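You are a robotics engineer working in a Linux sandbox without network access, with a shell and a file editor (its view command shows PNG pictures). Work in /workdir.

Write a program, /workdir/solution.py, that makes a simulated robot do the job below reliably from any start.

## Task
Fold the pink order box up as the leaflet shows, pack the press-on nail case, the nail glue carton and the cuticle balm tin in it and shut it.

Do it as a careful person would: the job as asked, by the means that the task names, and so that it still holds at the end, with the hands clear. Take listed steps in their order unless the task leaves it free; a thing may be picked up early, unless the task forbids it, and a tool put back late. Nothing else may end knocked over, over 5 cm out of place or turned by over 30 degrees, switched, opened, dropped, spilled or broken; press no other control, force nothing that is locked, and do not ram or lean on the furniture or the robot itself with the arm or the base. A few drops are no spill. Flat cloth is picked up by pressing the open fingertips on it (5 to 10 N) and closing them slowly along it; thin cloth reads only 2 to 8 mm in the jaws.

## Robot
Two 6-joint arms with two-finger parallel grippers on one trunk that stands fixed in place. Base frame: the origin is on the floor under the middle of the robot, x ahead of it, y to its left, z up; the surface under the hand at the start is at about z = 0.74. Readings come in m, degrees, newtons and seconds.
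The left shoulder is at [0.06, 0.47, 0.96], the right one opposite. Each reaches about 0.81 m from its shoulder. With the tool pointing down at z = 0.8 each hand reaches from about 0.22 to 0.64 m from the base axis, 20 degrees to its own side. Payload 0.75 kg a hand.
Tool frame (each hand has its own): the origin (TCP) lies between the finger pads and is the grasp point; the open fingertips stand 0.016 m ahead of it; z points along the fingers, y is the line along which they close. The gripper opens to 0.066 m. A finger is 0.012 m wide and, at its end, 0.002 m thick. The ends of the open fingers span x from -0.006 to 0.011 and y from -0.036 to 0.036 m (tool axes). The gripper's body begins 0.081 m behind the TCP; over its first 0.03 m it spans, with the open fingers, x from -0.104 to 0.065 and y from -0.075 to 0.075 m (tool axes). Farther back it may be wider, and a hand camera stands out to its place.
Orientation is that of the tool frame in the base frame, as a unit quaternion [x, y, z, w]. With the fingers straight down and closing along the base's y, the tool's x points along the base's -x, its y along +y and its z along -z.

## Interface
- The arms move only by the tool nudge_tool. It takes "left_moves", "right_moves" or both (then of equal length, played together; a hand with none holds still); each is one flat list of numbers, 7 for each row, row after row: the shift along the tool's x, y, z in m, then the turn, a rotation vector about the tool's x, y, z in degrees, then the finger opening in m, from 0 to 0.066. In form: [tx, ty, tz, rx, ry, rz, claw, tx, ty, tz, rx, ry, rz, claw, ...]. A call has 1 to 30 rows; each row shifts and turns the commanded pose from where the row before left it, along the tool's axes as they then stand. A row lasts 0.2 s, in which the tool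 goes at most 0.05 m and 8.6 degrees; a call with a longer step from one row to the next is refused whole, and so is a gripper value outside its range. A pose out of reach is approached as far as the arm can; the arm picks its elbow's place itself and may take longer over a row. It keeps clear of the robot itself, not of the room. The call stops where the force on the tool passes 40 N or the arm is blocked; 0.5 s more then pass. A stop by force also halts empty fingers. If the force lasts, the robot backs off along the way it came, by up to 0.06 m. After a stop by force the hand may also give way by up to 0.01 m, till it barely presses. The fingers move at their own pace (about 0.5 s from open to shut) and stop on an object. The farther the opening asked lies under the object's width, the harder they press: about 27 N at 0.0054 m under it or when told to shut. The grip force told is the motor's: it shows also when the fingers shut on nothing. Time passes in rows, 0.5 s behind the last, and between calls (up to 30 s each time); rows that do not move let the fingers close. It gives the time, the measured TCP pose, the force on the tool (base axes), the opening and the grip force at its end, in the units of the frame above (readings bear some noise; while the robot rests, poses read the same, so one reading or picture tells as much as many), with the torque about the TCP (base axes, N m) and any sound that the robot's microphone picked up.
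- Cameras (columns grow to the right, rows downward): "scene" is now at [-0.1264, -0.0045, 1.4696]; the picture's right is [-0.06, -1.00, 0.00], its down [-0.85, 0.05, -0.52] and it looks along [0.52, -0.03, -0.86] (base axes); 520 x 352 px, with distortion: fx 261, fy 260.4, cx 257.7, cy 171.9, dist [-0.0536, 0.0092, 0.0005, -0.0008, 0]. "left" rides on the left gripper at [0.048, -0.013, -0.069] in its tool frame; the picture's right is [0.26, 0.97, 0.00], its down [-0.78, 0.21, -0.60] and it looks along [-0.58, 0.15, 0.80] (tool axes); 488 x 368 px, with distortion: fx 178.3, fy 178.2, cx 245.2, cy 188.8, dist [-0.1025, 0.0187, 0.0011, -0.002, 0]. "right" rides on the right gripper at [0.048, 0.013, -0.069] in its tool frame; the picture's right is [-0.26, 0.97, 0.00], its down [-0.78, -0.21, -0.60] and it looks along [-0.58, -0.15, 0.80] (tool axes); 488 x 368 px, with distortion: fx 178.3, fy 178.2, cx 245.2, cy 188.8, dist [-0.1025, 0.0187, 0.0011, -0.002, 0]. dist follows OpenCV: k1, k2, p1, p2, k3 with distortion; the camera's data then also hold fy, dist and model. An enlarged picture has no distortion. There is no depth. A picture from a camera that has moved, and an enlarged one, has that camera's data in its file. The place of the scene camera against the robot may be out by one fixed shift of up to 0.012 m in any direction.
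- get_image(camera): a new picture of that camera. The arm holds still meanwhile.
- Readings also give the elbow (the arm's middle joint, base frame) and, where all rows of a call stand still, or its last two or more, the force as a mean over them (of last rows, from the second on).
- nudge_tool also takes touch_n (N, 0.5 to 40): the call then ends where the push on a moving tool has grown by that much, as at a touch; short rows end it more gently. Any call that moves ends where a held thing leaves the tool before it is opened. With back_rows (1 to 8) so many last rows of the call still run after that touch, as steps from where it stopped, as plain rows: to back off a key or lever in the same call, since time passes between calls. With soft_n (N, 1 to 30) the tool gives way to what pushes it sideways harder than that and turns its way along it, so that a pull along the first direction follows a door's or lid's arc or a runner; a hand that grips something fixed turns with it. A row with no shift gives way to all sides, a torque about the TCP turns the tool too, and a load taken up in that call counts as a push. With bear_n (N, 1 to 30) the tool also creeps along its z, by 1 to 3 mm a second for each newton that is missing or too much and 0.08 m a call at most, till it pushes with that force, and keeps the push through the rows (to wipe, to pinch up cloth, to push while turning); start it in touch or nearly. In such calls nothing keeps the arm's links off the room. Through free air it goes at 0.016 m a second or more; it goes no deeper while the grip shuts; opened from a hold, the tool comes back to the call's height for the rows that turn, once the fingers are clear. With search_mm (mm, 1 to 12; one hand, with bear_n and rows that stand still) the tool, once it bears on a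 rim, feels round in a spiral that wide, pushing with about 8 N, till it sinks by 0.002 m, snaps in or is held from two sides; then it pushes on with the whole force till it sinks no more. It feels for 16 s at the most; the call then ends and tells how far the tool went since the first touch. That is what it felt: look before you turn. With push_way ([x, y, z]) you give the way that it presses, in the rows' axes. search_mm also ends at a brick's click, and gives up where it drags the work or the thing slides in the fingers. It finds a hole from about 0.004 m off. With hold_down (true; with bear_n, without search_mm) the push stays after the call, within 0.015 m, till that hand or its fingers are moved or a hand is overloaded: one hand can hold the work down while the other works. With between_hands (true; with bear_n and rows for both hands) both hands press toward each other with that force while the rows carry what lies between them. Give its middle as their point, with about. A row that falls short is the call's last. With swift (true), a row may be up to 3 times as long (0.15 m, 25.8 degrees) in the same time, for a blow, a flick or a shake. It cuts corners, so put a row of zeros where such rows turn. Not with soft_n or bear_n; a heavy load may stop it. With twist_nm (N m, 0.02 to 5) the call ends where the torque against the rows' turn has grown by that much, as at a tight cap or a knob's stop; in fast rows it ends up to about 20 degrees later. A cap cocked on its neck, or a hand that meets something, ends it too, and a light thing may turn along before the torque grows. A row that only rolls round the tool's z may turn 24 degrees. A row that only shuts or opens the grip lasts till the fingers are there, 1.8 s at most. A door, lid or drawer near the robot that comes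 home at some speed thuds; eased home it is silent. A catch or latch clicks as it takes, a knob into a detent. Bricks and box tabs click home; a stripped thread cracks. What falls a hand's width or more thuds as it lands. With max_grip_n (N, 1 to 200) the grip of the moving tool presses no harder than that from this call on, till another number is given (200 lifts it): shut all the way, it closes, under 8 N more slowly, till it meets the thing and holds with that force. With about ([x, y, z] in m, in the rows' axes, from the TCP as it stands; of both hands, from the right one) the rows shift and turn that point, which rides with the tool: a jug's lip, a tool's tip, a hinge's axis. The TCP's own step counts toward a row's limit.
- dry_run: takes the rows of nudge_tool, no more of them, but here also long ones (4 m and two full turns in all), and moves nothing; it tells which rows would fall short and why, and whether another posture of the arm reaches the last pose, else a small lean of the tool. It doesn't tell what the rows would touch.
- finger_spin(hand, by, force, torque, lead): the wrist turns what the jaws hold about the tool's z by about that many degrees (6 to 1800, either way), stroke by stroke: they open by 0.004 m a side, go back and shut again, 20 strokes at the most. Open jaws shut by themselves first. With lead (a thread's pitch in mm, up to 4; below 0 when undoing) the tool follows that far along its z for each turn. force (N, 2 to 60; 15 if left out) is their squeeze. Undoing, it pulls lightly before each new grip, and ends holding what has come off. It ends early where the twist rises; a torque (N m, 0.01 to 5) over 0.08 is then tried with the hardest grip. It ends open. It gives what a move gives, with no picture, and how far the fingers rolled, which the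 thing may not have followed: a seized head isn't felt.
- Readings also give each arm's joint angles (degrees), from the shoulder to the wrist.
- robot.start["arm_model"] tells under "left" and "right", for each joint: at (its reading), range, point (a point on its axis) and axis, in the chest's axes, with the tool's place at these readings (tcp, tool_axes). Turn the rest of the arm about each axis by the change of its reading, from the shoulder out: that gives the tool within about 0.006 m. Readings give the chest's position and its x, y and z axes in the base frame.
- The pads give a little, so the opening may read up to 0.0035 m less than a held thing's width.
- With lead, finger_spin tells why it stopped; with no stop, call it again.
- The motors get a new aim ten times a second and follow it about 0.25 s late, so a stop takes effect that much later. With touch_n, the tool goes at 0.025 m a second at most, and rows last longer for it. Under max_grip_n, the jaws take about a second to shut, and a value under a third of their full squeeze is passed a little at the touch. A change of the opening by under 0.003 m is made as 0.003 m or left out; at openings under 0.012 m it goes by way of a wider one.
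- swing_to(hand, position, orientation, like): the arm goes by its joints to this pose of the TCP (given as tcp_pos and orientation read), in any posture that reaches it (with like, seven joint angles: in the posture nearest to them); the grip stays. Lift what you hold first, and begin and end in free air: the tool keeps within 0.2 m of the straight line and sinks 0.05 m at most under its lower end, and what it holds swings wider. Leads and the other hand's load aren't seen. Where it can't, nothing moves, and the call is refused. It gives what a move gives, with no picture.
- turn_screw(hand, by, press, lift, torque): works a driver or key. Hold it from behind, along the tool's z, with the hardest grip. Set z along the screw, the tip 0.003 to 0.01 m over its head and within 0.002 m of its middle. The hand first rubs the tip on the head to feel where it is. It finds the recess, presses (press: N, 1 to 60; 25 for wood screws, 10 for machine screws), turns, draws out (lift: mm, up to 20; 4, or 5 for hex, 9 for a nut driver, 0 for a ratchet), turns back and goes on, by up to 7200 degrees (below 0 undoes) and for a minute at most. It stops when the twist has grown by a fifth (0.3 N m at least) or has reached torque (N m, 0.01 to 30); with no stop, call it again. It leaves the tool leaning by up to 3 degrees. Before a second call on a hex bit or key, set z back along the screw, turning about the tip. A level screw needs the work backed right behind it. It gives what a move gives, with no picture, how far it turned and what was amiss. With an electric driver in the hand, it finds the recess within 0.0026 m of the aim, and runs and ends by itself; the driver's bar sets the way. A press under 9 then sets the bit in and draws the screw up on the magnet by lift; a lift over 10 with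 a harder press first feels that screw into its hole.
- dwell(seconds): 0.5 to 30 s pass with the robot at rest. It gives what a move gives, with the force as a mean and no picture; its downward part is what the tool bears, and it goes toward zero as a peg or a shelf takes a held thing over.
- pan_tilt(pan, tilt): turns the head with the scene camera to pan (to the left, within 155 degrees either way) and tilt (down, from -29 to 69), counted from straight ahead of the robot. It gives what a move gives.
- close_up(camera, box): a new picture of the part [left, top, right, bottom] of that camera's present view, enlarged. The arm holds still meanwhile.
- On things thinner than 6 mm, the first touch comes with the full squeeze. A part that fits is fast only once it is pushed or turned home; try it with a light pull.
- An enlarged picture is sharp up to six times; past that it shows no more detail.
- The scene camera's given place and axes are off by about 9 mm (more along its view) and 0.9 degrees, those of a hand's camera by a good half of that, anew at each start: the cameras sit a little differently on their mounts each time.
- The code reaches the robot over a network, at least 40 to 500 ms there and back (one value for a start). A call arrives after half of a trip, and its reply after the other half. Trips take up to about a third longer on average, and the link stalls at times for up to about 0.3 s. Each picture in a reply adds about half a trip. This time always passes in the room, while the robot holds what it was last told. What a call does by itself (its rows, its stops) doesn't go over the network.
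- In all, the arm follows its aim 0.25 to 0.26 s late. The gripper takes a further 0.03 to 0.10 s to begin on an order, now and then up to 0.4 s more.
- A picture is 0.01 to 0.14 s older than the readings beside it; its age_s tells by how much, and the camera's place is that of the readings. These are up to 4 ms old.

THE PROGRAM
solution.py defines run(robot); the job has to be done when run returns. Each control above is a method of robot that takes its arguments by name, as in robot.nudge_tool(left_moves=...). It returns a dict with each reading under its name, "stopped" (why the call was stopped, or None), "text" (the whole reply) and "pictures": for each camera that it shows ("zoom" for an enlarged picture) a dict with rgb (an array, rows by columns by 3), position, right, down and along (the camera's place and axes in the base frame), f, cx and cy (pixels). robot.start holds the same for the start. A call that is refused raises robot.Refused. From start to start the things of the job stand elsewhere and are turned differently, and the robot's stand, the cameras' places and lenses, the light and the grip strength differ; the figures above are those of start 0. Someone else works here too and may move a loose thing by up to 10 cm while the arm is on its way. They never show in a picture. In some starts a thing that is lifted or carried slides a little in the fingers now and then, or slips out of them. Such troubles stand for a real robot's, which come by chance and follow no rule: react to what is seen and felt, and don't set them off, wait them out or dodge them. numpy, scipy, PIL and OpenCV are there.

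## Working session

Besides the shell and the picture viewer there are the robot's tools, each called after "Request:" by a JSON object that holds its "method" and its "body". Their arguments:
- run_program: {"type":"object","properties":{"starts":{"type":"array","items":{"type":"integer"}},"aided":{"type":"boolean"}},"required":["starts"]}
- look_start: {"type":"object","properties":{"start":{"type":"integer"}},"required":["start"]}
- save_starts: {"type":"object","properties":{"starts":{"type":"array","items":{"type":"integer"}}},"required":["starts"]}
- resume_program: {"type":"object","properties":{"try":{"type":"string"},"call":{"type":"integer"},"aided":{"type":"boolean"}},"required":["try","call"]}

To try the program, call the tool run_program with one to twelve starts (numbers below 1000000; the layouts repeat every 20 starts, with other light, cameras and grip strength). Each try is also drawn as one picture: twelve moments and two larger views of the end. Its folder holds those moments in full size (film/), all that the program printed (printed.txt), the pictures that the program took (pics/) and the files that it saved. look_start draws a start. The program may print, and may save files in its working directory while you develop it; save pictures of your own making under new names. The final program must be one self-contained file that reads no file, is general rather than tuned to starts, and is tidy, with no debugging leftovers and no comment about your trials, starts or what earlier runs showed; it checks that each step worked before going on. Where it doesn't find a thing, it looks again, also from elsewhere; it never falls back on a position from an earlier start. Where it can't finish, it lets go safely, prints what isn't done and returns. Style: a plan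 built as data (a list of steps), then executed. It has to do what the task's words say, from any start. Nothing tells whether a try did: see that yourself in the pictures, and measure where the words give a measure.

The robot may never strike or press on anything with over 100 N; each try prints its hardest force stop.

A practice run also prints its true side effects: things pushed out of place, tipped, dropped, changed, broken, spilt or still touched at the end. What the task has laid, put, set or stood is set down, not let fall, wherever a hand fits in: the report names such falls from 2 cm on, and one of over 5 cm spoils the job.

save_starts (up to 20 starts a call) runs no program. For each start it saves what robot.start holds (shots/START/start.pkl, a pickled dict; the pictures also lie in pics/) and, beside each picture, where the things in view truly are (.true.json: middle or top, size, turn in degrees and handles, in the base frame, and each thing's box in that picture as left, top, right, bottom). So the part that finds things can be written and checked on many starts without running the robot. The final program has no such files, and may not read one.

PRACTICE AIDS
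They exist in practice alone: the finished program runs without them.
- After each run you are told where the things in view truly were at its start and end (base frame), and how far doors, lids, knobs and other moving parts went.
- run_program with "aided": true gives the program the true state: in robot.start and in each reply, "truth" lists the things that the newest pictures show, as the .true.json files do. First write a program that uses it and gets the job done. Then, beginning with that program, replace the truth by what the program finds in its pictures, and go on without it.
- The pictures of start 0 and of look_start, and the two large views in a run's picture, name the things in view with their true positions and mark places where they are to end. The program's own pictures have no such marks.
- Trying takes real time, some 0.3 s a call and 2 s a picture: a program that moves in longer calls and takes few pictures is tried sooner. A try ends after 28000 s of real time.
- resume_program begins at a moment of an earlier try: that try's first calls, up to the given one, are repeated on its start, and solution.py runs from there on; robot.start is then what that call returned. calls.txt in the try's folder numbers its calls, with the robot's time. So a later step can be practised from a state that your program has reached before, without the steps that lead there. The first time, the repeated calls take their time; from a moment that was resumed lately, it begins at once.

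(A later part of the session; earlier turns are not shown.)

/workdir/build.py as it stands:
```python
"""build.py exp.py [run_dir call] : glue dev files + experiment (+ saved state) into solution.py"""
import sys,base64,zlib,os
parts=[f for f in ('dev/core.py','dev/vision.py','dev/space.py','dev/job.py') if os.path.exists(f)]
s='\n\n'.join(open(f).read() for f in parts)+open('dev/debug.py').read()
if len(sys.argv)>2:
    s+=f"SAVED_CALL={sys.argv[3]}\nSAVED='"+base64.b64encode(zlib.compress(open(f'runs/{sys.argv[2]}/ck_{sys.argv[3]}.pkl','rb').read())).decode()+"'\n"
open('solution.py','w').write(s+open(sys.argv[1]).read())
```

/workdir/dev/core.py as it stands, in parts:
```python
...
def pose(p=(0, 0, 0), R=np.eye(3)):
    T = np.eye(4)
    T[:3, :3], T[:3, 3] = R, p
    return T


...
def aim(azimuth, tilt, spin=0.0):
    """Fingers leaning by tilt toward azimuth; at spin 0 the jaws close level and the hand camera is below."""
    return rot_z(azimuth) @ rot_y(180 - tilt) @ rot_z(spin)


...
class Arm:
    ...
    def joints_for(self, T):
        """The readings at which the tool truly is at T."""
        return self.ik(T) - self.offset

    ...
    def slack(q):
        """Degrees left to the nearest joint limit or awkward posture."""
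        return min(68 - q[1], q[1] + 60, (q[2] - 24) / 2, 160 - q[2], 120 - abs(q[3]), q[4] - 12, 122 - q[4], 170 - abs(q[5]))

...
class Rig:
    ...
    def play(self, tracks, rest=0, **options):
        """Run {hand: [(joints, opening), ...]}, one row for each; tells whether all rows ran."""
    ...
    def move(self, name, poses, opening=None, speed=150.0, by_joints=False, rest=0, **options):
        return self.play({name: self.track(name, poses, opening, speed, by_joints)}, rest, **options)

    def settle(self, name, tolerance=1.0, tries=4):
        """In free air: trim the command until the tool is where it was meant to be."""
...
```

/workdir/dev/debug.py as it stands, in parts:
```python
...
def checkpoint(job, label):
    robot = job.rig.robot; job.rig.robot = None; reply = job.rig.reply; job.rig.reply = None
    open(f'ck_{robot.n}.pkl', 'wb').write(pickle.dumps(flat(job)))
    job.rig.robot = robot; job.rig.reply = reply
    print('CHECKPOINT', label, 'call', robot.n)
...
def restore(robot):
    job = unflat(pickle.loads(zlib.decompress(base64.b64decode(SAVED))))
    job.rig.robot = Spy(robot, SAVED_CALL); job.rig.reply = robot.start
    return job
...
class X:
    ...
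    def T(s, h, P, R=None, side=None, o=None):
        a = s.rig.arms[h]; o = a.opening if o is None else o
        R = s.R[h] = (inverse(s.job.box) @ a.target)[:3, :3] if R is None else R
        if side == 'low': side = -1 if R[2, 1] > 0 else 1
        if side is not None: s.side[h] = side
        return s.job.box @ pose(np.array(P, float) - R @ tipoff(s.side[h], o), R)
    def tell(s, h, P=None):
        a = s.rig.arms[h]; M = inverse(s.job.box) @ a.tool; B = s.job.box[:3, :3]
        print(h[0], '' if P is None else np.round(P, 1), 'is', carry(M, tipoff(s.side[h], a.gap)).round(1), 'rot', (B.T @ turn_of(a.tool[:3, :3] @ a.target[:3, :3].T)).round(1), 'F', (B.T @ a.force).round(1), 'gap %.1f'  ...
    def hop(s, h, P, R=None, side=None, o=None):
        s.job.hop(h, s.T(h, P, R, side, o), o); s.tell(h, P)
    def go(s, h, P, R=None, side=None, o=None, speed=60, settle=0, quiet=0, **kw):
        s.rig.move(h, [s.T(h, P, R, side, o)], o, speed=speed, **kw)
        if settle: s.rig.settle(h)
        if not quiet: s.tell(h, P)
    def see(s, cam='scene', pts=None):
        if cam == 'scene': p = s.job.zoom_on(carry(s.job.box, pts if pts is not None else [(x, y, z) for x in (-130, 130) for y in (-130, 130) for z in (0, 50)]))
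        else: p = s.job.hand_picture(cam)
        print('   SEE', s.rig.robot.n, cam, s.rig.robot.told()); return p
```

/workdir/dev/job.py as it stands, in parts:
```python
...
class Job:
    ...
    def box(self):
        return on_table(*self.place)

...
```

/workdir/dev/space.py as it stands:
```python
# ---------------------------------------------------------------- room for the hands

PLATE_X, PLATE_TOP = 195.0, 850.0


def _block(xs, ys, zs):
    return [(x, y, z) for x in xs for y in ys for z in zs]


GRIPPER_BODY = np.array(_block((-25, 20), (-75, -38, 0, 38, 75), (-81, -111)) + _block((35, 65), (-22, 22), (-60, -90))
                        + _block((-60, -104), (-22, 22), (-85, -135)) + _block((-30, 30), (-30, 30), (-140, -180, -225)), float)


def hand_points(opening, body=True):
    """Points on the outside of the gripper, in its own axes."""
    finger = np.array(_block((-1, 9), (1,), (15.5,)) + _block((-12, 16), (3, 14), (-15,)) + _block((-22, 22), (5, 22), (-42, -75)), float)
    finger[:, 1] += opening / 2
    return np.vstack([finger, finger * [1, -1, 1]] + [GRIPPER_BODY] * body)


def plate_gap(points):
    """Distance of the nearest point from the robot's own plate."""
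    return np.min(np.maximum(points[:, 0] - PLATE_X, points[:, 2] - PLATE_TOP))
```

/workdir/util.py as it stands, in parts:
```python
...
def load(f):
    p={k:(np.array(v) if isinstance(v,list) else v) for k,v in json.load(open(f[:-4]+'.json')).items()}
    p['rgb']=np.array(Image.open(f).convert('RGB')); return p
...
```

Request:
{"method": "resume_program", "body": {"try": "007_start5", "call": 50, "aided": true}}

```text
start 5: the program ran to its end; ended at 194 s after 48 calls; force stops 0; side effects: order box right side is still touched; order box does not stay where it was left; picture: runs/010_start5/film.png
truly, at the start (base frame, m): pink order box middle [0.327, -0.139, 0.741], turned -146.0 degrees; press-on nail case middle [0.509, -0.004, 0.756], turned -132.0 degrees; pink order box inside top [0.328, -0.14, 0.743], turned -146.0 degrees; nail glue carton middle [0.45, 0.05, 0.756], turned -132.0 degrees; cuticle balm tin middle [0.394, 0.1, 0.756], turned -132.0 degrees; pink order box left front ear middle [0.362, -0.003, 0.741], turned to -0.0 degrees (shut 90.0, open 0.0); order board middle [0.45, 0.05, 0.744], turned -132.0 degrees; pink order box back wall middle [0.378, -0.214, 0.741], turned to -0.0 degrees (shut 90.0, open 0.0); pink order box right side middle [0.24, -0.198, 0.741], turned to -0.0 degrees (shut 90.0, open 0.0); pink order box front wall middle [0.276, -0.064, 0.741], turned to -0.0 degrees (shut 90.0, open 0.0); pink order box inner wall middle [0.246, -0.02, 0.741], turned to 0.0 degrees (shut 90.0, open 0.0); pink order box left side middle [0.414, -0.08, 0.741], turned to -0.0 degrees (shut 90.0, open 0.0); pink order box wall top middle [0.261, -0.042, 0.741], turned to -0.0 degrees (shut 90.0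, open 0.0); pink order box right back ear middle [0.29, -0.272, 0.741], turned to 0.0 degrees (shut 90.0, open 0.0); pink order box right front ear middle [0.188, -0.121, 0.741], turned to -0.0 degrees (shut 90.0, open 0.0); pink order box left back ear middle [0.464, -0.154, 0.741], turned to 0.0 degrees (shut 90.0, open 0.0)
truly, at the end (base frame, m): pink order box middle [0.356, -0.115, 0.763], turned -145.0 degrees; press-on nail case middle [0.519, 0.002, 0.756], turned -136.0 degrees; pink order box inside top [0.357, -0.116, 0.764], turned -145.0 degrees; nail glue carton middle [0.464, 0.06, 0.756], turned -136.0 degrees; cuticle balm tin middle [0.411, 0.114, 0.756], turned -136.0 degrees; pink order box right side middle [0.27, -0.175, 0.778], turned to -4.6 degrees (shut 90.0, open 0.0); pink order box right front ear middle [0.218, -0.099, 0.778], turned to 0.1 degrees (shut 90.0, open 0.0); pink order box right back ear middle [0.322, -0.248, 0.777], turned to 0.1 degrees (shut 90.0, open 0.0); pink order box front wall middle [0.304, -0.041, 0.763], turned to 0.1 degrees (shut 90.0, open 0.0); pink order box back wall middle [0.407, -0.189, 0.762], turned to -0.6 degrees (shut 90.0, open 0.0); pink order box wall top middle [0.289, -0.019, 0.764], turned to -0.0 degrees (shut 90.0, open 0.0); pink order box inner wall middle [0.274, 0.003, 0.764], turned to -0.0 degrees (shut 90.0, open 0.0); pink order box right lid wing middle [0.381, -0.315, 0.776], turned to 0.0 degrees (shut 90.0, open 0.0); pink order box lid middle [0.456, -0.259, 0.761], turned to -0.0 degrees (shut 90.0, open 0.0); pink order box left side middle [0.441, -0.056, 0.746], turned to -0.1 degrees (shut 90.0, open 0.0); pink order box left front ear middle [0.388, 0.02, 0.745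], turned to -2.4 degrees (shut 90.0, open 0.0)
truly, parts that move: pink order box left front ear turns from 90 (shut) to 0 (open) degrees: -0 at the start, -2.7 to -0 on the way, -2.4 at the end; pink order box back wall turns from 90 (shut) to 0 (open) degrees: -0 at the start, -0.6 to -0 on the way, -0.6 at the end; pink order box right side turns from 90 (shut) to 0 (open) degrees: -0 at the start, -4.6 to 0.2 on the way, -4.6 at the end; pink order box front wall turns from 90 (shut) to 0 (open) degrees: -0 at the start, -0 to 0.1 on the way, 0.1 at the end; pink order box inner wall turns from 90 (shut) to 0 (open) degrees: 0 at the start, 0 to 0 on the way, -0 at the end; pink order box left side turns from 90 (shut) to 0 (open) degrees: -0 at the start, -0.1 to -0 on the way, -0.1 at the end; pink order box wall top turns from 90 (shut) to 0 (open) degrees: -0 at the start, -0 to -0 on the way, -0 at the end; pink order box right back ear turns from 90 (shut) to 0 (open) degrees: 0 at the start, 0 to 0.1 on the way, 0.1 at the end
-4.7] gap 65.5
   SEE 69 right box [0.337, -0.129, 0.742] -146.0 tilt 0
   SEE 71 right box [0.337, -0.129, 0.742] -146.0 tilt 0
   # 72 ["right hand out of reach, approached as far as the arm can: row 9 (row 9: the arm would meet the robot's body; short by 0.005 m and 1.0 degrees)"]
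r [66  0 40] is [63.8  0.8 42.7] rot [0. 0. 0.] F [-1.7 -0.   3.7] gap 65.5
   # 73 ["right hand out of reach, approached as far as the arm can: row 1 (row 1: the arm would meet the robot's body; short by 0.016 m and 1.0 degrees)"]
r [66  0  8] is [64.   0.7 42.2] rot [0. 0. 0.] F [-1.3  0.   3.6] gap 65.5
   # 74 ["right hand out of reach, approached as far as the arm can: row 1 (row 1: the arm would meet the robot's body; short by 0.008 m and 1.0 degrees)"]
r [66  0  0] is [64.3  0.7 42. ] rot [0. 0. 0.] F [-2.1 -0.3  3.2] gap 65.5
   SEE 75 right box [0.337, -0.129, 0.742] -146.0 tilt 0
CHECKPOINT down call 75
r  is [78.2  2.  40.4] rot [0.4 0.2 0.1] F [-2.6 -0.9 -1.8] gap 40.7
   SEE 77 right box [0.337, -0.129, 0.742] -146.0 tilt 0
   # 78 ["right hand out of reach, approached as far as the arm can: row 7 (row 7: the arm would meet the robot's body; short by 0.006 m and 1.0 degrees)"]
r  is [81.4  0.3  6.2] rot [0. 0. 0.] F [4.8 2.2 2.6] gap 40.7
   SEE 79 right box [0.337, -0.129, 0.742] -146.0 tilt 0
r  is [79.3 -0.9  3.8] rot [-0.5  0.2 -0.3] F [11.9  4.9 17. ] gap 39.1
   SEE 81 right box [0.338, -0.129, 0.742] -147.0 tilt 0
r  is [79.  -1.   3.8] rot [-0.1  0.1 -0.5] F [10.3  4.2 15.1] gap 39.1
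   SEE 83 right box [0.338, -0.129, 0.742] -147.0 tilt 0
r  is [78.8 -1.1  4. ] rot [-0.3  0.4 -0.5] F [ 9.1  4.5 15.3] gap 39.1
   SEE 85 right box [0.338, -0.129, 0.742] -147.0 tilt 0
r  is [78.6 -1.1  4.3] rot [-0.3 -0.1 -0.4] F [ 8.7  4.3 13.6] gap 38.9
   SEE 87 right box [0.338, -0.129, 0.741] -147.0 tilt 0
r  is [78.1 -1.4  4.5] rot [-0.5  0.1 -0.4] F [ 9.4  3.8 13. ] gap 39.1
   SEE 89 right box [0.338, -0.129, 0.741] -147.0 tilt 0
r  is [78.  -1.3  4.6] rot [-0.2  0.  -0.3] F [ 9.7  3.9 11.3] gap 39.1
   SEE 91 right box [0.338, -0.129, 0.741] -147.0 tilt 0
   SEE 92 scene box [0.338, -0.129, 0.741] -147.0 tilt 0
   SEE 94 right box [0.338, -0.128, 0.742] -146.0 tilt 0
r [50  0 40] is [52.7 -1.9 35.8] rot [-0.9 -0.4  0.8] F [ 2.3 -0.2 -4.8] gap 65.8
   SEE 96 right box [0.354, -0.116, 0.761] -145.0 tilt 8; right side -4.6; back wall -0.6; left front ear -2.7
   SEE 98 right box [0.356, -0.115, 0.763] -145.0 tilt 9; right side -4.6; back wall -0.6; left front ear -2.4
```

```bash
cd /workdir && head -30 runs/010_start5/printed.txt | cut -c1-200
```

```text
slack [np.float64(14.950112512480551), np.float64(14.950112512480551)]
   # 51 ["right hand out of reach, approached as far as the arm can: row 28 (row 28: the arm would meet the robot's body; short by 0.01 m and 4.0 degrees)"]
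r [66  0 40] is [68.6 12.4 42. ] rot [0. 0. 0.] F [-1.3 -1.3  3.3] gap 66.0
   # 52 ["right hand out of reach, approached as far as the arm can: row 1 (row 1: the arm would meet the robot's body; short by 0.011 m and 0.0 degrees)"]
r [66  0  8] is [68.7 12.5 41.3] rot [0. 0. 0.] F [-0.3  0.3  2. ] gap 66.0
   # 53 ["right hand out of reach, approached as far as the arm can: row 1 (row 1: the arm would meet the robot's body; short by 0.003 m and 0.0 degrees)"]
r [66  0  0] is [69.5 12.8 40.1] rot [0. 0. 0.] F [1.4 1.1 1.5] gap 66.0
   SEE 54 right box [0.327, -0.139, 0.741] -146.0 tilt 0
CHECKPOINT down call 54
r  is [83.7 12.1 38.5] rot [0.1 0.2 0.2] F [-2.6 -1.5 -2.3] gap 39.1
   SEE 56 right box [0.327, -0.139, 0.741] -146.0 tilt 0
   # 57 ["right hand out of reach, approached as far as the arm can: row 7 (row 7: the arm would meet the robot's body; short by 0.006 m and 1.0 degrees)"]
r  is [82.   2.6  6.1] rot [0. 0. 0.] F [4.6 2.5 2.4] gap 39.1
   SEE 58 right box [0.327, -0.139, 0.741] -146.0 tilt 0
r  is [79.  -0.4  3.6] rot [-0.3 -0.3 -0.5] F [11.4  5.  18.1] gap 38.9
   SEE 60 right box [0.328, -0.138, 0.741] -146.0 tilt 0
r  is [78.8 -0.5  3.7] rot [-0.2 -0.1 -0.4] F [10.4  4.1 16.7] gap 38.9
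   SEE 62 right box [0.328, -0.138, 0.741] -146.0 tilt 0
r  is [78.5 -0.7  4. ] rot [-0.1 -0.3 -0.4] F [10.1  4.6 16.3] gap 38.6
   SEE 64 right box [0.328, -0.138, 0.741] -146.0 tilt 0
   SEE 65 scene box [0.328, -0.138, 0.741] -146.0 tilt 0
   SEE 67 right box [0.334, -0.131, 0.741] -146.0 tilt 0
r [50  0 40] is [50.  -0.8 37.7] rot [-0.1 -0.3  0.3] F [ 0.3 -0.2 -4.7] gap 65.5
   SEE 69 right box [0.337, -0.129, 0.742] -146.0 tilt 0
   SEE 71 right box [0.337, -0.129, 0.742] -146.0 tilt 0
   # 72 ["right hand out of reach, approached as far as the arm can: row 9 (row 9: the arm would meet the robot's body; short by 0.005 m and 1.0 degrees)"]
r [66  0 40] is [63.8  0.8 42.7] rot [0. 0. 0.] F [-1.7 -0.   3.7] gap 65.5
   # 73 ["right hand out of reach, approached as far as the arm can: row 1 (row 1: the arm would meet the robot's body; short by 0.016 m and 1.0 degrees)"]
r [66  0  8] is [64.   0.7 42.2] rot [0. 0. 0.] F [-1.3  0.   3.6] gap 65.5
   # 74 ["right hand out of reach, approached as far as the arm can: row 1 (row 1: the arm would meet the robot's body; short by 0.008 m and 1.0 degrees)"]
```

View /workdir/runs/010_start5/film.png

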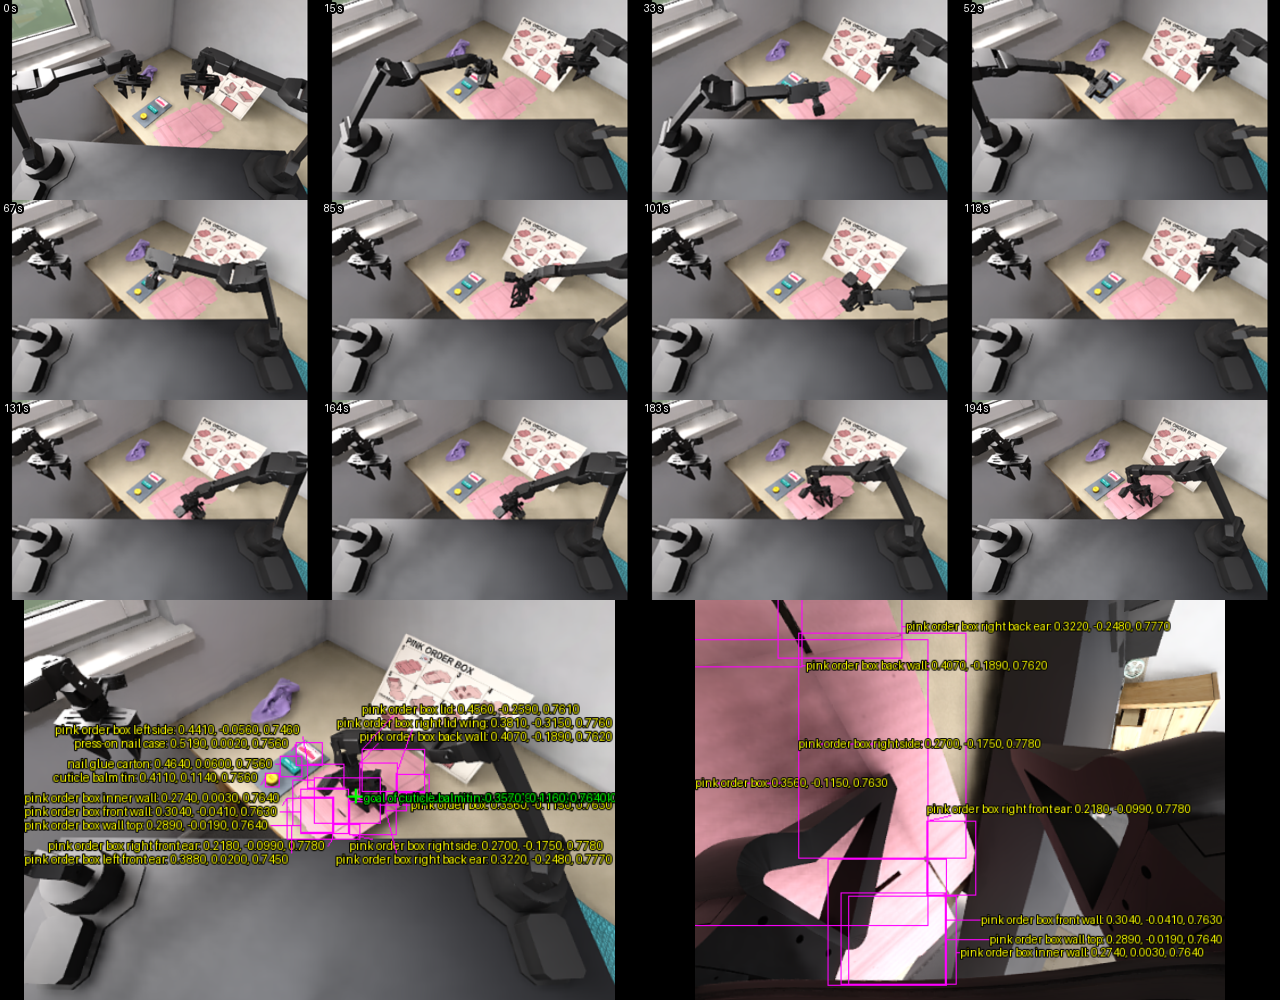

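```bash
cd /workdir && ls runs/010_start5/pics | grep png | tr '\n' ' '; cat mont.py | head -20; f=$(ls runs/010_start5/pics/*.png | tail -6); python3 mont.py v/a.png 3 $f
```

```text
071_right.png 073_right.png 076_right.png 078_right.png 080_right.png 082_right.png 083_zoom.png 086_right.png 088_right.png 091_right.png 095_right.png 097_right.png 100_right.png 102_right.png 104_right.png 106_right.png 108_right.png 110_right.png 113_right.png 114_zoom.png 116_right.png 119_right.png 122_right.png import sys
from PIL import Image, ImageDraw
out=sys.argv[1]; cols=int(sys.argv[2]); fs=sys.argv[3:]
ims=[Image.open(f).convert('RGB') for f in fs]
w=max(i.size[0] for i in ims); h=max(i.size[1] for i in ims)
rows=(len(ims)+cols-1)//cols
im=Image.new('RGB',(cols*w,rows*h))
for k,(i,f) in enumerate(zip(ims,fs)):
    im.paste(i,((k%cols)*w,(k//cols)*h)); ImageDraw.Draw(im).text(((k%cols)*w+3,(k//cols)*h+3),f.split('/')[-1][:-4],fill=(255,255,0))
im.save(out)
```

View /workdir/v/a.png

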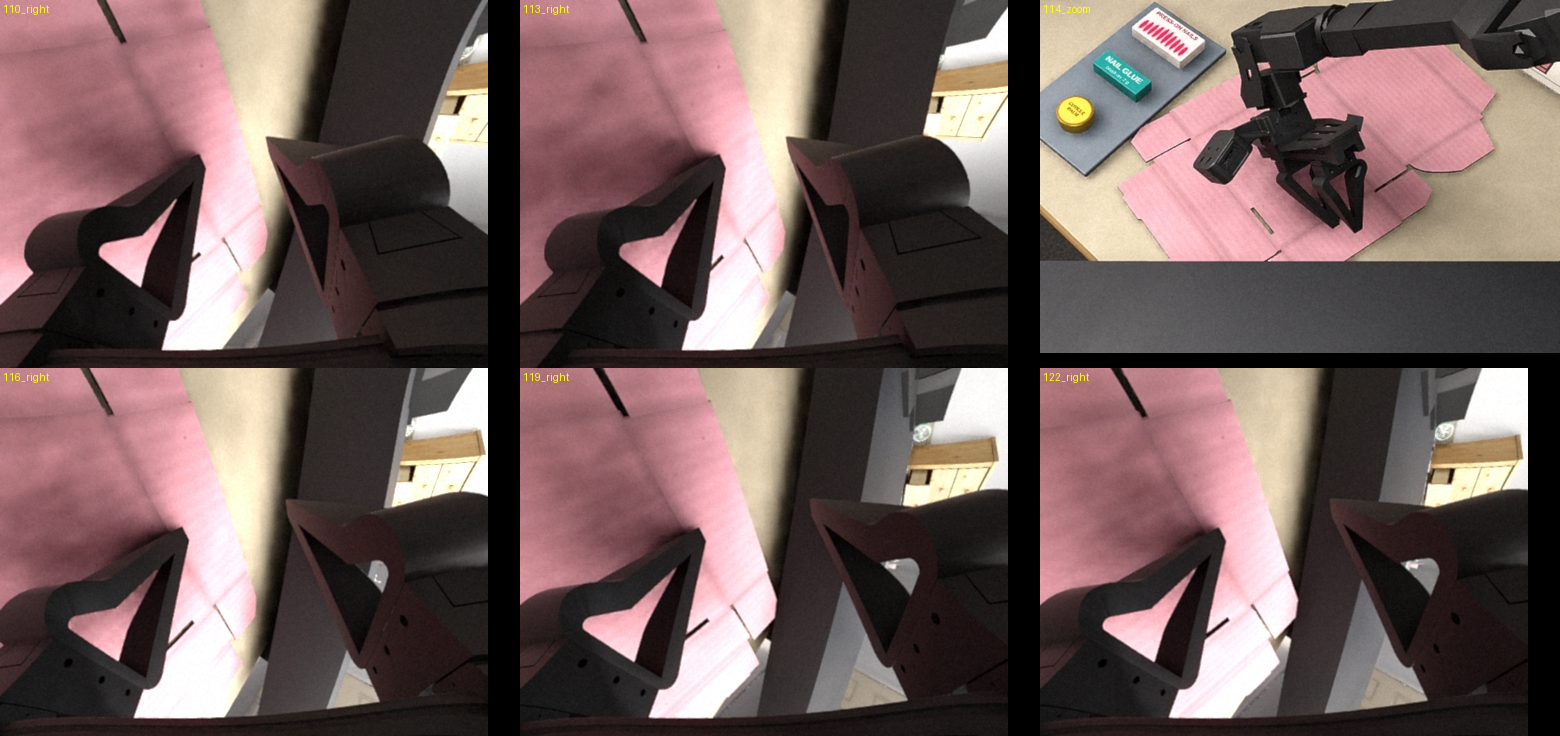

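```bash
cd /workdir
cat > e.py <<'EOF'
def best_spin(job,h,az,tilts,P,spins=(90,-90)):
    a=job.rig.arms[h]
    sl=[min(a.slack(a.joints_for(job.box@pose(P,aim(az,t,s)))) for t in tilts) for s in spins]
    print('slack',sl); return spins[int(np.argmax(sl))]
def run(robot):
    job=restore(robot); x=X(job); a=job.rig.arms['right']; h='right'
    s=best_spin(job,h,180,(-3,25,50),[-90,0,20])
    side=-1 if aim(180,20,s)[2,1]>0 else 1
    x.hop(h,[-66,0,40],aim(180,-2.5,s),side,66)
    x.go(h,[-66,0,8],settle=1)
    x.go(h,[-66,0,0],speed=15,rest=1); x.see(h)
    checkpoint(job,'down')
    job.rig.play({h:[(a.goal,40)]},rest=6,max_grip_n=4); x.tell(h); x.see(h)
    g=a.gap
    for t in (3,8,15,25,35,43,50):
        job.rig.move(h,[x.T(h,[-66-(66-g)/2,0,0],aim(180,t,s),side,g)],speed=30,rest=1)
        x.tell(h); x.see(h)
    x.see()
    checkpoint(job,'rolled')
    job.rig.play({h:[(a.goal,66)]},rest=3); x.see(h)
    x.go(h,[-66,0,40]); x.see(h); job.rig.robot.dwell(seconds=10); x.see(h)
EOF
python3 build.py e.py 007_start5 50
```

```text
(no output)
```

Request:
{"method": "resume_program", "body": {"try": "007_start5", "call": 50, "aided": true}}

```text
start 5: the program crashed; ended at 141 s after 18 calls; force stops 0; side effects: order box left side is still touched; picture: runs/011_start5/film.png
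truly, at the start (base frame, m): pink order box middle [0.327, -0.139, 0.741], turned -146.0 degrees; press-on nail case middle [0.509, -0.004, 0.756], turned -132.0 degrees; pink order box inside top [0.328, -0.14, 0.743], turned -146.0 degrees; nail glue carton middle [0.45, 0.05, 0.756], turned -132.0 degrees; cuticle balm tin middle [0.394, 0.1, 0.756], turned -132.0 degrees; pink order box left front ear middle [0.362, -0.003, 0.741], turned to -0.0 degrees (shut 90.0, open 0.0); order board middle [0.45, 0.05, 0.744], turned -132.0 degrees; pink order box back wall middle [0.378, -0.214, 0.741], turned to -0.0 degrees (shut 90.0, open 0.0); pink order box right side middle [0.24, -0.198, 0.741], turned to -0.0 degrees (shut 90.0, open 0.0); pink order box front wall middle [0.276, -0.064, 0.741], turned to -0.0 degrees (shut 90.0, open 0.0); pink order box inner wall middle [0.246, -0.02, 0.741], turned to 0.0 degrees (shut 90.0, open 0.0); pink order box left side middle [0.414, -0.08, 0.741], turned to -0.0 degrees (shut 90.0, open 0.0); pink order box wall top middle [0.261, -0.042, 0.741], turned to -0.0 degrees (shut 90.0, open 0.0); pink order box right back ear middle [0.29, -0.272, 0.741], turned to 0.0 degrees (shut 90.0, open 0.0); pink order box right front ear middle [0.188, -0.121, 0.741], turned to -0.0 degrees (shut 90.0, open 0.0); pink order box left back ear middle [0.464, -0.154, 0.741], turned to 0.0 degrees (shut 90.0, open 0.0)
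truly, at the end (base frame, m): pink order box middle [0.323, -0.142, 0.741], turned -146.0 degrees; press-on nail case middle [0.509, -0.004, 0.756], turned -132.0 degrees; pink order box inside top [0.324, -0.143, 0.743], turned -146.0 degrees; nail glue carton middle [0.45, 0.05, 0.756], turned -132.0 degrees; cuticle balm tin middle [0.394, 0.1, 0.756], turned -132.0 degrees; pink order box left side middle [0.41, -0.083, 0.741], turned to 0.0 degrees (shut 90.0, open 0.0); pink order box left back ear middle [0.46, -0.157, 0.742], turned to 0.1 degrees (shut 90.0, open 0.0); pink order box left front ear middle [0.358, -0.006, 0.742], turned to 0.1 degrees (shut 90.0, open 0.0); pink order box back wall middle [0.374, -0.216, 0.741], turned to 0.0 degrees (shut 90.0, open 0.0); pink order box front wall middle [0.272, -0.067, 0.742], turned to 0.0 degrees (shut 90.0, open 0.0); order board middle [0.45, 0.05, 0.744], turned -132.0 degrees; pink order box wall top middle [0.257, -0.045, 0.742], turned to -0.0 degrees (shut 90.0, open 0.0); pink order box left lid wing middle [0.501, -0.236, 0.742], turned to 0.0 degrees (shut 90.0, open 0.0); pink order box inner wall middle [0.242, -0.023, 0.742], turned to -0.0 degrees (shut 90.0, open 0.0); pink order box lid middle [0.421, -0.287, 0.742], turned to -0.0 degrees (shut 90.0, open 0.0); pink order box right side middle [0.236, -0.201, 0.742], turned to -0.0 degrees (shut 90.0, open 0.0)
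truly, parts that move: pink order box left front ear turns from 90 (shut) to 0 (open) degrees: -0 at the start, -0 to 0.1 on the way, 0.1 at the end; pink order box back wall turns from 90 (shut) to 0 (open) degrees: -0 at the start, -0 to -0 on the way, 0 at the end; pink order box right side turns from 90 (shut) to 0 (open) degrees: -0 at the start, -0 to -0 on the way, -0 at the end; pink order box front wall turns from 90 (shut) to 0 (open) degrees: -0 at the start, -0 to -0 on the way, 0 at the end; pink order box inner wall turns from 90 (shut) to 0 (open) degrees: 0 at the start, 0 to 0 on the way, -0 at the end; pink order box left side turns from 90 (shut) to 0 (open) degrees: -0 at the start, -0.1 to -0 on the way, 0 at the end; pink order box wall top turns from 90 (shut) to 0 (open) degrees: -0 at the start, -0 to -0 on the way, -0 at the end; pink order box right back ear turns from 90 (shut) to 0 (open) degrees: 0 at the start, 0 to 0 on the way, 0 at the end
slack [np.float64(-24.526800854091334), np.float64(-24.526800854091334)]
r [-66   0  40] is [-62.2   0.7  31. ] rot [ 0.4 -0.8  0.2] F [11.3  2.5  1.8] gap 66.0
r [-66   0   8] is [-64.4   0.5   6.8] rot [ 0.  -0.1  0.1] F [8.2 2.5 6.8] gap 66.0
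r [-66   0   0] is [-66.6   0.2   6. ] rot [-0.2  0.   0.1] F [13.3  3.3 19. ] gap 64.6
   SEE 58 right box [0.33, -0.135, 0.742] -146.0 tilt 0
CHECKPOINT down call 58
r  is [-86.7   0.1   4.3] rot [-0.5  1.3 -0.2] F [-5.7 -1.6 11.1] gap 39.3
   SEE 60 right box [0.326, -0.138, 0.742] -146.0 tilt 0
r  is [-81.3   1.2   3.6] rot [-0.4  0.6 -0.1] F [-12.5  -3.2   3.7] gap 38.4
   SEE 62 right box [0.323, -0.142, 0.741] -146.0 tilt 0
r  is [-80.9   1.4   3.8] rot [-0.2  0.3 -0. ] F [-10.9  -2.1   4.2] gap 38.4
   SEE 64 right box [0.323, -0.142, 0.741] -146.0 tilt 0
r  is [-80.9   1.4   3.7] rot [-0.1  0.2  0.1] F [-9.2 -1.8  4.7] gap 38.4
   SEE 66 right box [0.323, -0.142, 0.741] -146.0 tilt 0
r  is [-80.7   1.2   4.1] rot [ 0.   0.3 -0. ] F [-7.9 -2.2  3.6] gap 38.4
   SEE 68 right box [0.323, -0.142, 0.741] -146.0 tilt 0
Traceback (most recent call last):
  File "solution.py", line 726, in run
    job.rig.move(h,[x.T(h,[-66-(66-g)/2,0,0],aim(180,t,s),side,g)],speed=30,rest=1)
    ~~~~~~~~~~~~^^^^^^^^^^^^^^^^^^^^^^^^^^^^^^^^^^^^^^^^^^^^^^^^^^^^^^^^^^^^^^^^^^^
  File "solution.py", line 207, in move
    return self.play({name: self.track(name, poses, opening, speed, by_joints)}, rest, **options)
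                            ~~~~~~~~~~^^^^^^^^^^^^^^^^^^^^^^^^^^^^^^^^^^^^^^^^
  File "solution.py", line 194, in track
    raise Trouble(f"the {name} hand cannot reach {B[:3, 3].round()}")
<run_path>.Trouble: the right hand cannot reach [395. -93. 764.]
```

```bash
cd /workdir && python3 - <<'EOF'
import pickle
d=pickle.load(open('shots/5/start.pkl','rb'))
for j in d['arm_model']['right']['joints'] if 'joints' in d['arm_model']['right'] else [d['arm_model']['right']]: print(j)
EOF
cat > e.py <<'EOF'
def run(robot):
    job=restore(robot); x=X(job); a=job.rig.arms['right']; h='right'
    s=90
    side=-1 if aim(180,20,s)[2,1]>0 else 1
    x.hop(h,[-67,0,40],aim(180,-2.5,s),side,66); job.rig.settle(h); x.tell(h)
    x.go(h,[-67,0,12],settle=1); print(a.sag,a.q)
    for z in (6,3,1):
        x.go(h,[-67,0,z],speed=15,rest=1)
    x.see(h)
    checkpoint(job,'down')
    job.rig.play({h:[(a.goal,40)]},rest=6,max_grip_n=4); x.tell(h); x.see(h)
    g=a.gap
    for t in (3,8,15,22,29):
        job.rig.move(h,[x.T(h,[-67-(66-g)/2,0,1],aim(180,t,s),side,g)],speed=30,rest=1)
        x.tell(h); x.see(h); print(a.q)
    x.see()
    checkpoint(job,'rolled')
    job.rig.play({h:[(a.goal,66)]},rest=3); x.see(h)
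    x.go(h,[-66,0,40]); x.see(h); job.rig.robot.dwell(seconds=10); x.see(h)
EOF
python3 build.py e.py 007_start5 50
```

```text
{'at': [51.17, 12.09, 0.0, 80.35, 0.02, 88.53, 50.86], 'range': [[-175.0, 175.0], [-104.0, 70.0], [0.0, 0.0], [2.0, 178.0], [-175.0, 175.0], [-105.0, 126.0], [-175.0, 175.0]], 'point': [[0.06, -0.47, -0.0481], [0.06, -0.47, 0.0], [0.06, -0.47, 0.0], [0.1359, -0.3757, 0.2809], [0.2612, -0.22, 0.2723], [0.3239, -0.1422, 0.2681], [0.3227, -0.1435, 0.1633]], 'axis': [[0.0, 0.0, 1.0], [-0.779, 0.627, 0.0], [0.0, 0.0, 0.0], [-0.779, 0.627, 0.0], [0.6264, 0.7783, -0.0426], [-0.779, 0.627, 0.0004], [-0.0109, -0.013, -0.9999]], 'slides': [False, False, False, False, False, False, False], 'tcp': [0.3218, -0.1448, 0.0684], 'tool_axes': [[-0.9999, -0.0045, 0.0102], [-0.0047, 0.9999, -0.0129], [-0.0101, -0.013, -0.9999]]}
```

Request:
{"method": "resume_program", "body": {"try": "007_start5", "call": 50, "aided": true}}

```text
start 5: the program ran to its end; ended at 168 s after 33 calls; force stops 0; side effects: none; picture: runs/012_start5/film.png
truly, at the start (base frame, m): pink order box middle [0.327, -0.139, 0.741], turned -146.0 degrees; press-on nail case middle [0.509, -0.004, 0.756], turned -132.0 degrees; pink order box inside top [0.328, -0.14, 0.743], turned -146.0 degrees; nail glue carton middle [0.45, 0.05, 0.756], turned -132.0 degrees; cuticle balm tin middle [0.394, 0.1, 0.756], turned -132.0 degrees; pink order box left front ear middle [0.362, -0.003, 0.741], turned to -0.0 degrees (shut 90.0, open 0.0); order board middle [0.45, 0.05, 0.744], turned -132.0 degrees; pink order box back wall middle [0.378, -0.214, 0.741], turned to -0.0 degrees (shut 90.0, open 0.0); pink order box right side middle [0.24, -0.198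, 0.741], turned to -0.0 degrees (shut 90.0, open 0.0); pink order box front wall middle [0.276, -0.064, 0.741], turned to -0.0 degrees (shut 90.0, open 0.0); pink order box inner wall middle [0.246, -0.02, 0.741], turned to 0.0 degrees (shut 90.0, open 0.0); pink order box left side middle [0.414, -0.08, 0.741], turned to -0.0 degrees (shut 90.0, open 0.0); pink order box wall top middle [0.261, -0.042, 0.741], turned to -0.0 degrees (shut 90.0, open 0.0); pink order box right back ear middle [0.29, -0.272, 0.741], turned to 0.0 degrees (shut 90.0, open 0.0); pink order box right front ear middle [0.188, -0.121, 0.741], turned to -0.0 degrees (shut 90.0, open 0.0); pink order box left back ear middle [0.464, -0.154, 0.741], turned to 0.0 degrees (shut 90.0, open 0.0)
truly, at the end (base frame, m): pink order box middle [0.325, -0.14, 0.742], turned -145.0 degrees; press-on nail case middle [0.509, -0.004, 0.756], turned -132.0 degrees; pink order box inside top [0.326, -0.141, 0.743], turned -145.0 degrees; nail glue carton middle [0.45, 0.05, 0.756], turned -132.0 degrees; cuticle balm tin middle [0.394, 0.1, 0.756], turned -132.0 degrees; pink order box left side middle [0.412, -0.08, 0.742], turned to 0.5 degrees (shut 90.0, open 0.0); pink order box left back ear middle [0.463, -0.154, 0.742], turned to 0.0 degrees (shut 90.0, open 0.0); pink order box left front ear middle [0.36, -0.004, 0.742], turned to -0.0 degrees (shut 90.0, open 0.0); pink order box back wall middle [0.377, -0.214, 0.742], turned to -0.0 degrees (shut 90.0, open 0.0); pink order box front wall middle [0.274, -0.066, 0.742], turned to 0.0 degrees (shut 90.0, open 0.0); pink order box wall top middle [0.259, -0.043, 0.742], turned to -0.0 degrees (shut 90.0, open 0.0); order board middle [0.45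, 0.05, 0.744], turned -132.0 degrees; pink order box inner wall middle [0.244, -0.022, 0.742], turned to -0.0 degrees (shut 90.0, open 0.0); pink order box left lid wing middle [0.504, -0.233, 0.742], turned to 0.0 degrees (shut 90.0, open 0.0); pink order box right side middle [0.239, -0.2, 0.742], turned to 0.0 degrees (shut 90.0, open 0.0); pink order box lid middle [0.425, -0.284, 0.742], turned to 0.0 degrees (shut 90.0, open 0.0)
truly, parts that move: pink order box left front ear turns from 90 (shut) to 0 (open) degrees: -0 at the start, -0 to -0 on the way, -0 at the end; pink order box back wall turns from 90 (shut) to 0 (open) degrees: -0 at the start, -0 to -0 on the way, -0 at the end; pink order box right side turns from 90 (shut) to 0 (open) degrees: -0 at the start, -0 to -0 on the way, 0 at the end; pink order box front wall turns from 90 (shut) to 0 (open) degrees: -0 at the start, -0 to -0 on the way, 0 at the end; pink order box inner wall turns from 90 (shut) to 0 (open) degrees: 0 at the start, 0 to 0 on the way, -0 at the end; pink order box left side turns from 90 (shut) to 0 (open) degrees: -0 at the start, -0 to 7.1 on the way, 0.5 at the end; pink order box wall top turns from 90 (shut) to 0 (open) degrees: -0 at the start, -0 to -0 on the way, -0 at the end; pink order box right back ear turns from 90 (shut) to 0 (open) degrees: 0 at the start, 0 to 0 on the way, 0 at the end
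r [-67   0  40] is [-63.4   1.4  30.9] rot [ 0.4 -0.7  0.6] F [11.5  2.6  1.7] gap 66.0
r  is [-66.5  -0.9  40.2] rot [-0.4 -0.1 -0.3] F [ 1.7  0.7 -3.6] gap 66.0
r [-67   0  12] is [-68.6  -1.2  12.2] rot [-0.2  0.3  0. ] F [-3.7 -0.7 -1.4] gap 66.0
[-0.12  0.88  0.57 -0.11 -0.37 -0.18] [ 48.58  48.88  70.34  -0.54  60.79 103.61]
r [-67   0   6] is [-67.3  -0.9   5.8] rot [-0.1 -0.1 -0. ] F [5.2 0.4 2.5] gap 66.0
r [-67   0   3] is [-67.3  -1.1   3.8] rot [-0.1 -0.1 -0. ] F [5.5 0.7 4.1] gap 66.0
r [-67   0   1] is [-67.5  -1.1   3.7] rot [-0.1 -0.1 -0. ] F [7.  1.8 6.9] gap 65.8
   SEE 64 right box [0.327, -0.139, 0.741] -146.0 tilt 0
CHECKPOINT down call 64
r  is [-71.9  -1.7   3.7] rot [-0.5  0.  -0. ] F [0.7 0.5 8.7] gap 59.1
   SEE 66 right box [0.329, -0.137, 0.741] -146.0 tilt 0
r  is [-71.4  -1.4   3.7] rot [-0.1  0.2  0. ] F [-11.7  -2.1  -0.1] gap 58.7
   SEE 68 right box [0.327, -0.138, 0.741] -146.0 tilt 0; left side 0.6
[ 49.24  45.81  77.81  -2.31  51.14 105.17]
r  is [-78.5  -1.2   3.9] rot [-0.2 -0.3 -0.1] F [-9.  -2.6  0.5] gap 40.7
   SEE 70 right box [0.33, -0.136, 0.741] -146.0 tilt 0; left side 0.6
[ 49.72  42.89  83.8   -3.94  43.78 106.96]
r  is [-79.5  -1.2   3.9] rot [-0.1 -0.4  0.1] F [-7.6 -3.4 -0.3] gap 40.7
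   SEE 72 right box [0.331, -0.135, 0.741] -146.0 tilt 0; left side 0.6
[ 50.55  39.56  91.23  -8.05  33.16 110.94]
r  is [-79.2  -1.    4.1] rot [ 0.3 -0.1 -0.1] F [-8.9 -3.3 -2. ] gap 40.5
   SEE 74 right box [0.331, -0.136, 0.742] -146.0 tilt 0; left side 0.6
[ 51.68  36.78  98.44 -17.25  22.6  120.47]
r  is [-79.1   0.3   4.7] rot [ 0.2 -0.1 -0.2] F [-8.7 -4.  -3.5] gap 40.5
   SEE 76 right box [0.331, -0.136, 0.741] -146.0 tilt 0; left side 0.6
[ 52.5   34.88 104.82 -36.51  13.27 140.07]
   SEE 77 scene box [0.331, -0.136, 0.742] -146.0 tilt 0; left side 0.6
CHECKPOINT rolled call 77
   SEE 79 right box [0.326, -0.14, 0.741] -146.0 tilt 0
r [-66   0  40] is [-62.9   0.8  37.2] rot [-0.  -1.  -0.1] F [-2.6 -0.7 -4.2] gap 65.5
   SEE 81 right box [0.325, -0.14, 0.742] -145.0 tilt 0
   SEE 83 right box [0.325, -0.14, 0.742] -145.0 tilt 0
```

```bash
cd /workdir && cat > e.py <<'EOF'
def run(robot):
    job=restore(robot); x=X(job); a=job.rig.arms['right']; h='right'
    s=90
    side=x.side[h]=-1 if aim(180,20,s)[2,1]>0 else 1
    x.go(h,[-67,0,-3],speed=15,rest=1)
    job.rig.play({h:[(a.goal,40)]},rest=6,max_grip_n=4); x.tell(h); x.see(h)
    g=a.gap
    for t in (0,4,9,15,22,29):
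        job.rig.move(h,[x.T(h,[-67-(66-g)/2,0,-6],aim(180,t,s),side,g)],speed=30,rest=1)
        x.tell(h); x.see(h)
    x.see()
    checkpoint(job,'rolled')
    job.rig.robot.dwell(seconds=10); x.see(h)
    job.rig.play({h:[(a.goal,66)]},rest=3); x.see(h)
    x.go(h,[-66,0,40]); x.see(h); job.rig.robot.dwell(seconds=10); x.see(h)
EOF
python3 build.py e.py 012_start5 64
```

```text
(no output)
```

Request:
{"method": "resume_program", "body": {"try": "012_start5", "call": 64, "aided": true}}

```text
start 5: the program ran to its end; ended at 182 s after 24 calls; force stops 0; side effects: none; picture: runs/013_start5/film.png
truly, at the start (base frame, m): pink order box middle [0.327, -0.139, 0.741], turned -146.0 degrees; press-on nail case middle [0.509, -0.004, 0.756], turned -132.0 degrees; pink order box inside top [0.328, -0.14, 0.743], turned -146.0 degrees; nail glue carton middle [0.45, 0.05, 0.756], turned -132.0 degrees; cuticle balm tin middle [0.394, 0.1, 0.756], turned -132.0 degrees; pink order box left front ear middle [0.362, -0.003, 0.741], turned to -0.0 degrees (shut 90.0, open 0.0); order board middle [0.45, 0.05, 0.744], turned -132.0 degrees; pink order box back wall middle [0.378, -0.214, 0.741], turned to -0.0 degrees (shut 90.0, open 0.0); pink order box right side middle [0.24, -0.198, 0.741], turned to -0.0 degrees (shut 90.0, open 0.0); pink order box front wall middle [0.276, -0.064, 0.741], turned to -0.0 degrees (shut 90.0, open 0.0); pink order box inner wall middle [0.246, -0.02, 0.741], turned to 0.0 degrees (shut 90.0, open 0.0); pink order box left side middle [0.414, -0.08, 0.741], turned to -0.0 degrees (shut 90.0, open 0.0); pink order box wall top middle [0.261, -0.042, 0.741], turned to -0.0 degrees (shut 90.0,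 open 0.0); pink order box right back ear middle [0.29, -0.272, 0.741], turned to 0.0 degrees (shut 90.0, open 0.0); pink order box right front ear middle [0.188, -0.121, 0.741], turned to -0.0 degrees (shut 90.0, open 0.0); pink order box left back ear middle [0.464, -0.154, 0.741], turned to 0.0 degrees (shut 90.0, open 0.0)
truly, at the end (base frame, m): pink order box middle [0.328, -0.138, 0.742], turned -146.0 degrees; press-on nail case middle [0.509, -0.004, 0.756], turned -132.0 degrees; pink order box inside top [0.329, -0.14, 0.743], turned -146.0 degrees; nail glue carton middle [0.45, 0.05, 0.756], turned -132.0 degrees; cuticle balm tin middle [0.394, 0.1, 0.756], turned -132.0 degrees; pink order box left side middle [0.415, -0.079, 0.742], turned to 0.0 degrees (shut 90.0, open 0.0); pink order box left back ear middle [0.465, -0.153, 0.742], turned to 0.1 degrees (shut 90.0, open 0.0); pink order box left front ear middle [0.362, -0.003, 0.742], turned to 0.0 degrees (shut 90.0, open 0.0); pink order box back wall middle [0.379, -0.213, 0.742], turned to -0.0 degrees (shut 90.0, open 0.0); pink order box front wall middle [0.277, -0.064, 0.742], turned to 0.0 degrees (shut 90.0, open 0.0); pink order box wall top middle [0.262, -0.042, 0.742], turned to -0.0 degrees (shut 90.0, open 0.0); order board middle [0.45, 0.05, 0.744], turned -132.0 degrees; pink order box inner wall middle [0.247, -0.02, 0.742], turned to -0.0 degrees (shut 90.0, open 0.0); pink order box left lid wing middle [0.506, -0.232, 0.742], turned to 0.0 degrees (shut 90.0, open 0.0); pink order box right side middle [0.241, -0.198, 0.742], turned to 0.0 degrees (shut 90.0, open 0.0); pink order box lid middle [0.427, -0.283, 0.741], turned to 0.0 degrees (shut 90.0, open 0.0)
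truly, parts that move: pink order box left front ear turns from 90 (shut) to 0 (open) degrees: -0 at the start, -0 to -0 on the way, 0 at the end; pink order box back wall turns from 90 (shut) to 0 (open) degrees: -0 at the start, -0 to -0 on the way, -0 at the end; pink order box right side turns from 90 (shut) to 0 (open) degrees: -0 at the start, -0 to -0 on the way, 0 at the end; pink order box front wall turns from 90 (shut) to 0 (open) degrees: -0 at the start, -0 to -0 on the way, 0 at the end; pink order box inner wall turns from 90 (shut) to 0 (open) degrees: 0 at the start, 0 to 0 on the way, -0 at the end; pink order box left side turns from 90 (shut) to 0 (open) degrees: -0 at the start, -0 to -0 on the way, 0 at the end; pink order box wall top turns from 90 (shut) to 0 (open) degrees: -0 at the start, -0 to -0 on the way, -0 at the end; pink order box right back ear turns from 90 (shut) to 0 (open) degrees: 0 at the start, 0 to 0 on the way, 0 at the end
r [-67   0  -3] is [-67.8  -1.    3.7] rot [-0.1 -0.1 -0. ] F [11.9  3.6 13. ] gap 66.0
r  is [-70.4  -1.4   3.7] rot [-0.5  0.   0.1] F [ 7.6  2.5 12.3] gap 62.8
   SEE 67 right box [0.329, -0.137, 0.741] -146.0 tilt 0
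r  is [-75.9  -1.9   3.4] rot [-0.1  0.7  0.2] F [ 1.2 -0.1 10.9] gap 52.4
   SEE 69 right box [0.333, -0.133, 0.742] -146.0 tilt 0
r  is [-81.2  -1.9   3.7] rot [-0.4  0.4  0.3] F [-5.  -2.4  7.6] gap 41.6
   SEE 71 right box [0.335, -0.132, 0.741] -146.0 tilt 0
r  is [-81.5  -1.7   3.7] rot [-0.2  0.4  0.4] F [-5.5 -1.6  6.5] gap 41.4
   SEE 73 right box [0.335, -0.132, 0.741] -146.0 tilt 0
r  is [-82.   -1.9   3.7] rot [-0.2  0.7  0.3] F [-5.2 -2.7  5.1] gap 41.2
   SEE 75 right box [0.335, -0.131, 0.741] -146.0 tilt 0
r  is [-82.2  -1.8   3.8] rot [-0.2  0.6 -0.2] F [-7.4 -1.7  1.9] gap 40.7
   SEE 77 right box [0.335, -0.131, 0.741] -146.0 tilt 0
r  is [-81.8  -1.6   4.3] rot [-0.4  0.5 -0.3] F [-7.8 -3.2 -1.1] gap 40.7
   SEE 79 right box [0.335, -0.131, 0.741] -146.0 tilt 0
   SEE 80 scene box [0.335, -0.131, 0.741] -146.0 tilt 0
CHECKPOINT rolled call 80
   SEE 82 right box [0.334, -0.132, 0.741] -146.0 tilt 0
   SEE 84 right box [0.329, -0.136, 0.741] -146.0 tilt 0
r [-66   0  40] is [-62.1   0.8  37.1] rot [-0.1 -1.1 -0.2] F [ 0.2  0.7 -5.7] gap 66.0
   SEE 86 right box [0.328, -0.138, 0.742] -146.0 tilt 0
   SEE 88 right box [0.328, -0.138, 0.742] -146.0 tilt 0
```

```bash
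cd /workdir && cat > e.py <<'EOF'
def run(robot):
    job=restore(robot); x=X(job); a=job.rig.arms['right']; h='right'
    s=90
    side=x.side[h]=-1 if aim(180,20,s)[2,1]>0 else 1
    job.rig.play({h:[(a.goal,40)]},rest=6,max_grip_n=4); x.tell(h); x.see(h)
    g=a.gap
    job.rig.move(h,[x.T(h,[-67-(66-g)/2,0,-5],aim(180,-2.5,s),side,g)],speed=30,rest=2,max_grip_n=6); x.tell(h); x.see(h)
    for t in (0,4,9,15,22,29):
        job.rig.move(h,[x.T(h,[-67-(66-g)/2,0,-7],aim(180,t,s),side,g)],speed=30,rest=1)
        x.tell(h); x.see(h)
    x.see()
    checkpoint(job,'rolled')
    job.rig.robot.dwell(seconds=10); x.see(h)
    job.rig.play({h:[(a.goal,66)]},rest=3); x.see(h)
    x.go(h,[-66,0,40]); x.see(h); job.rig.robot.dwell(seconds=10); x.see(h)
EOF
python3 build.py e.py 012_start5 64
```

```text
(no output)
```

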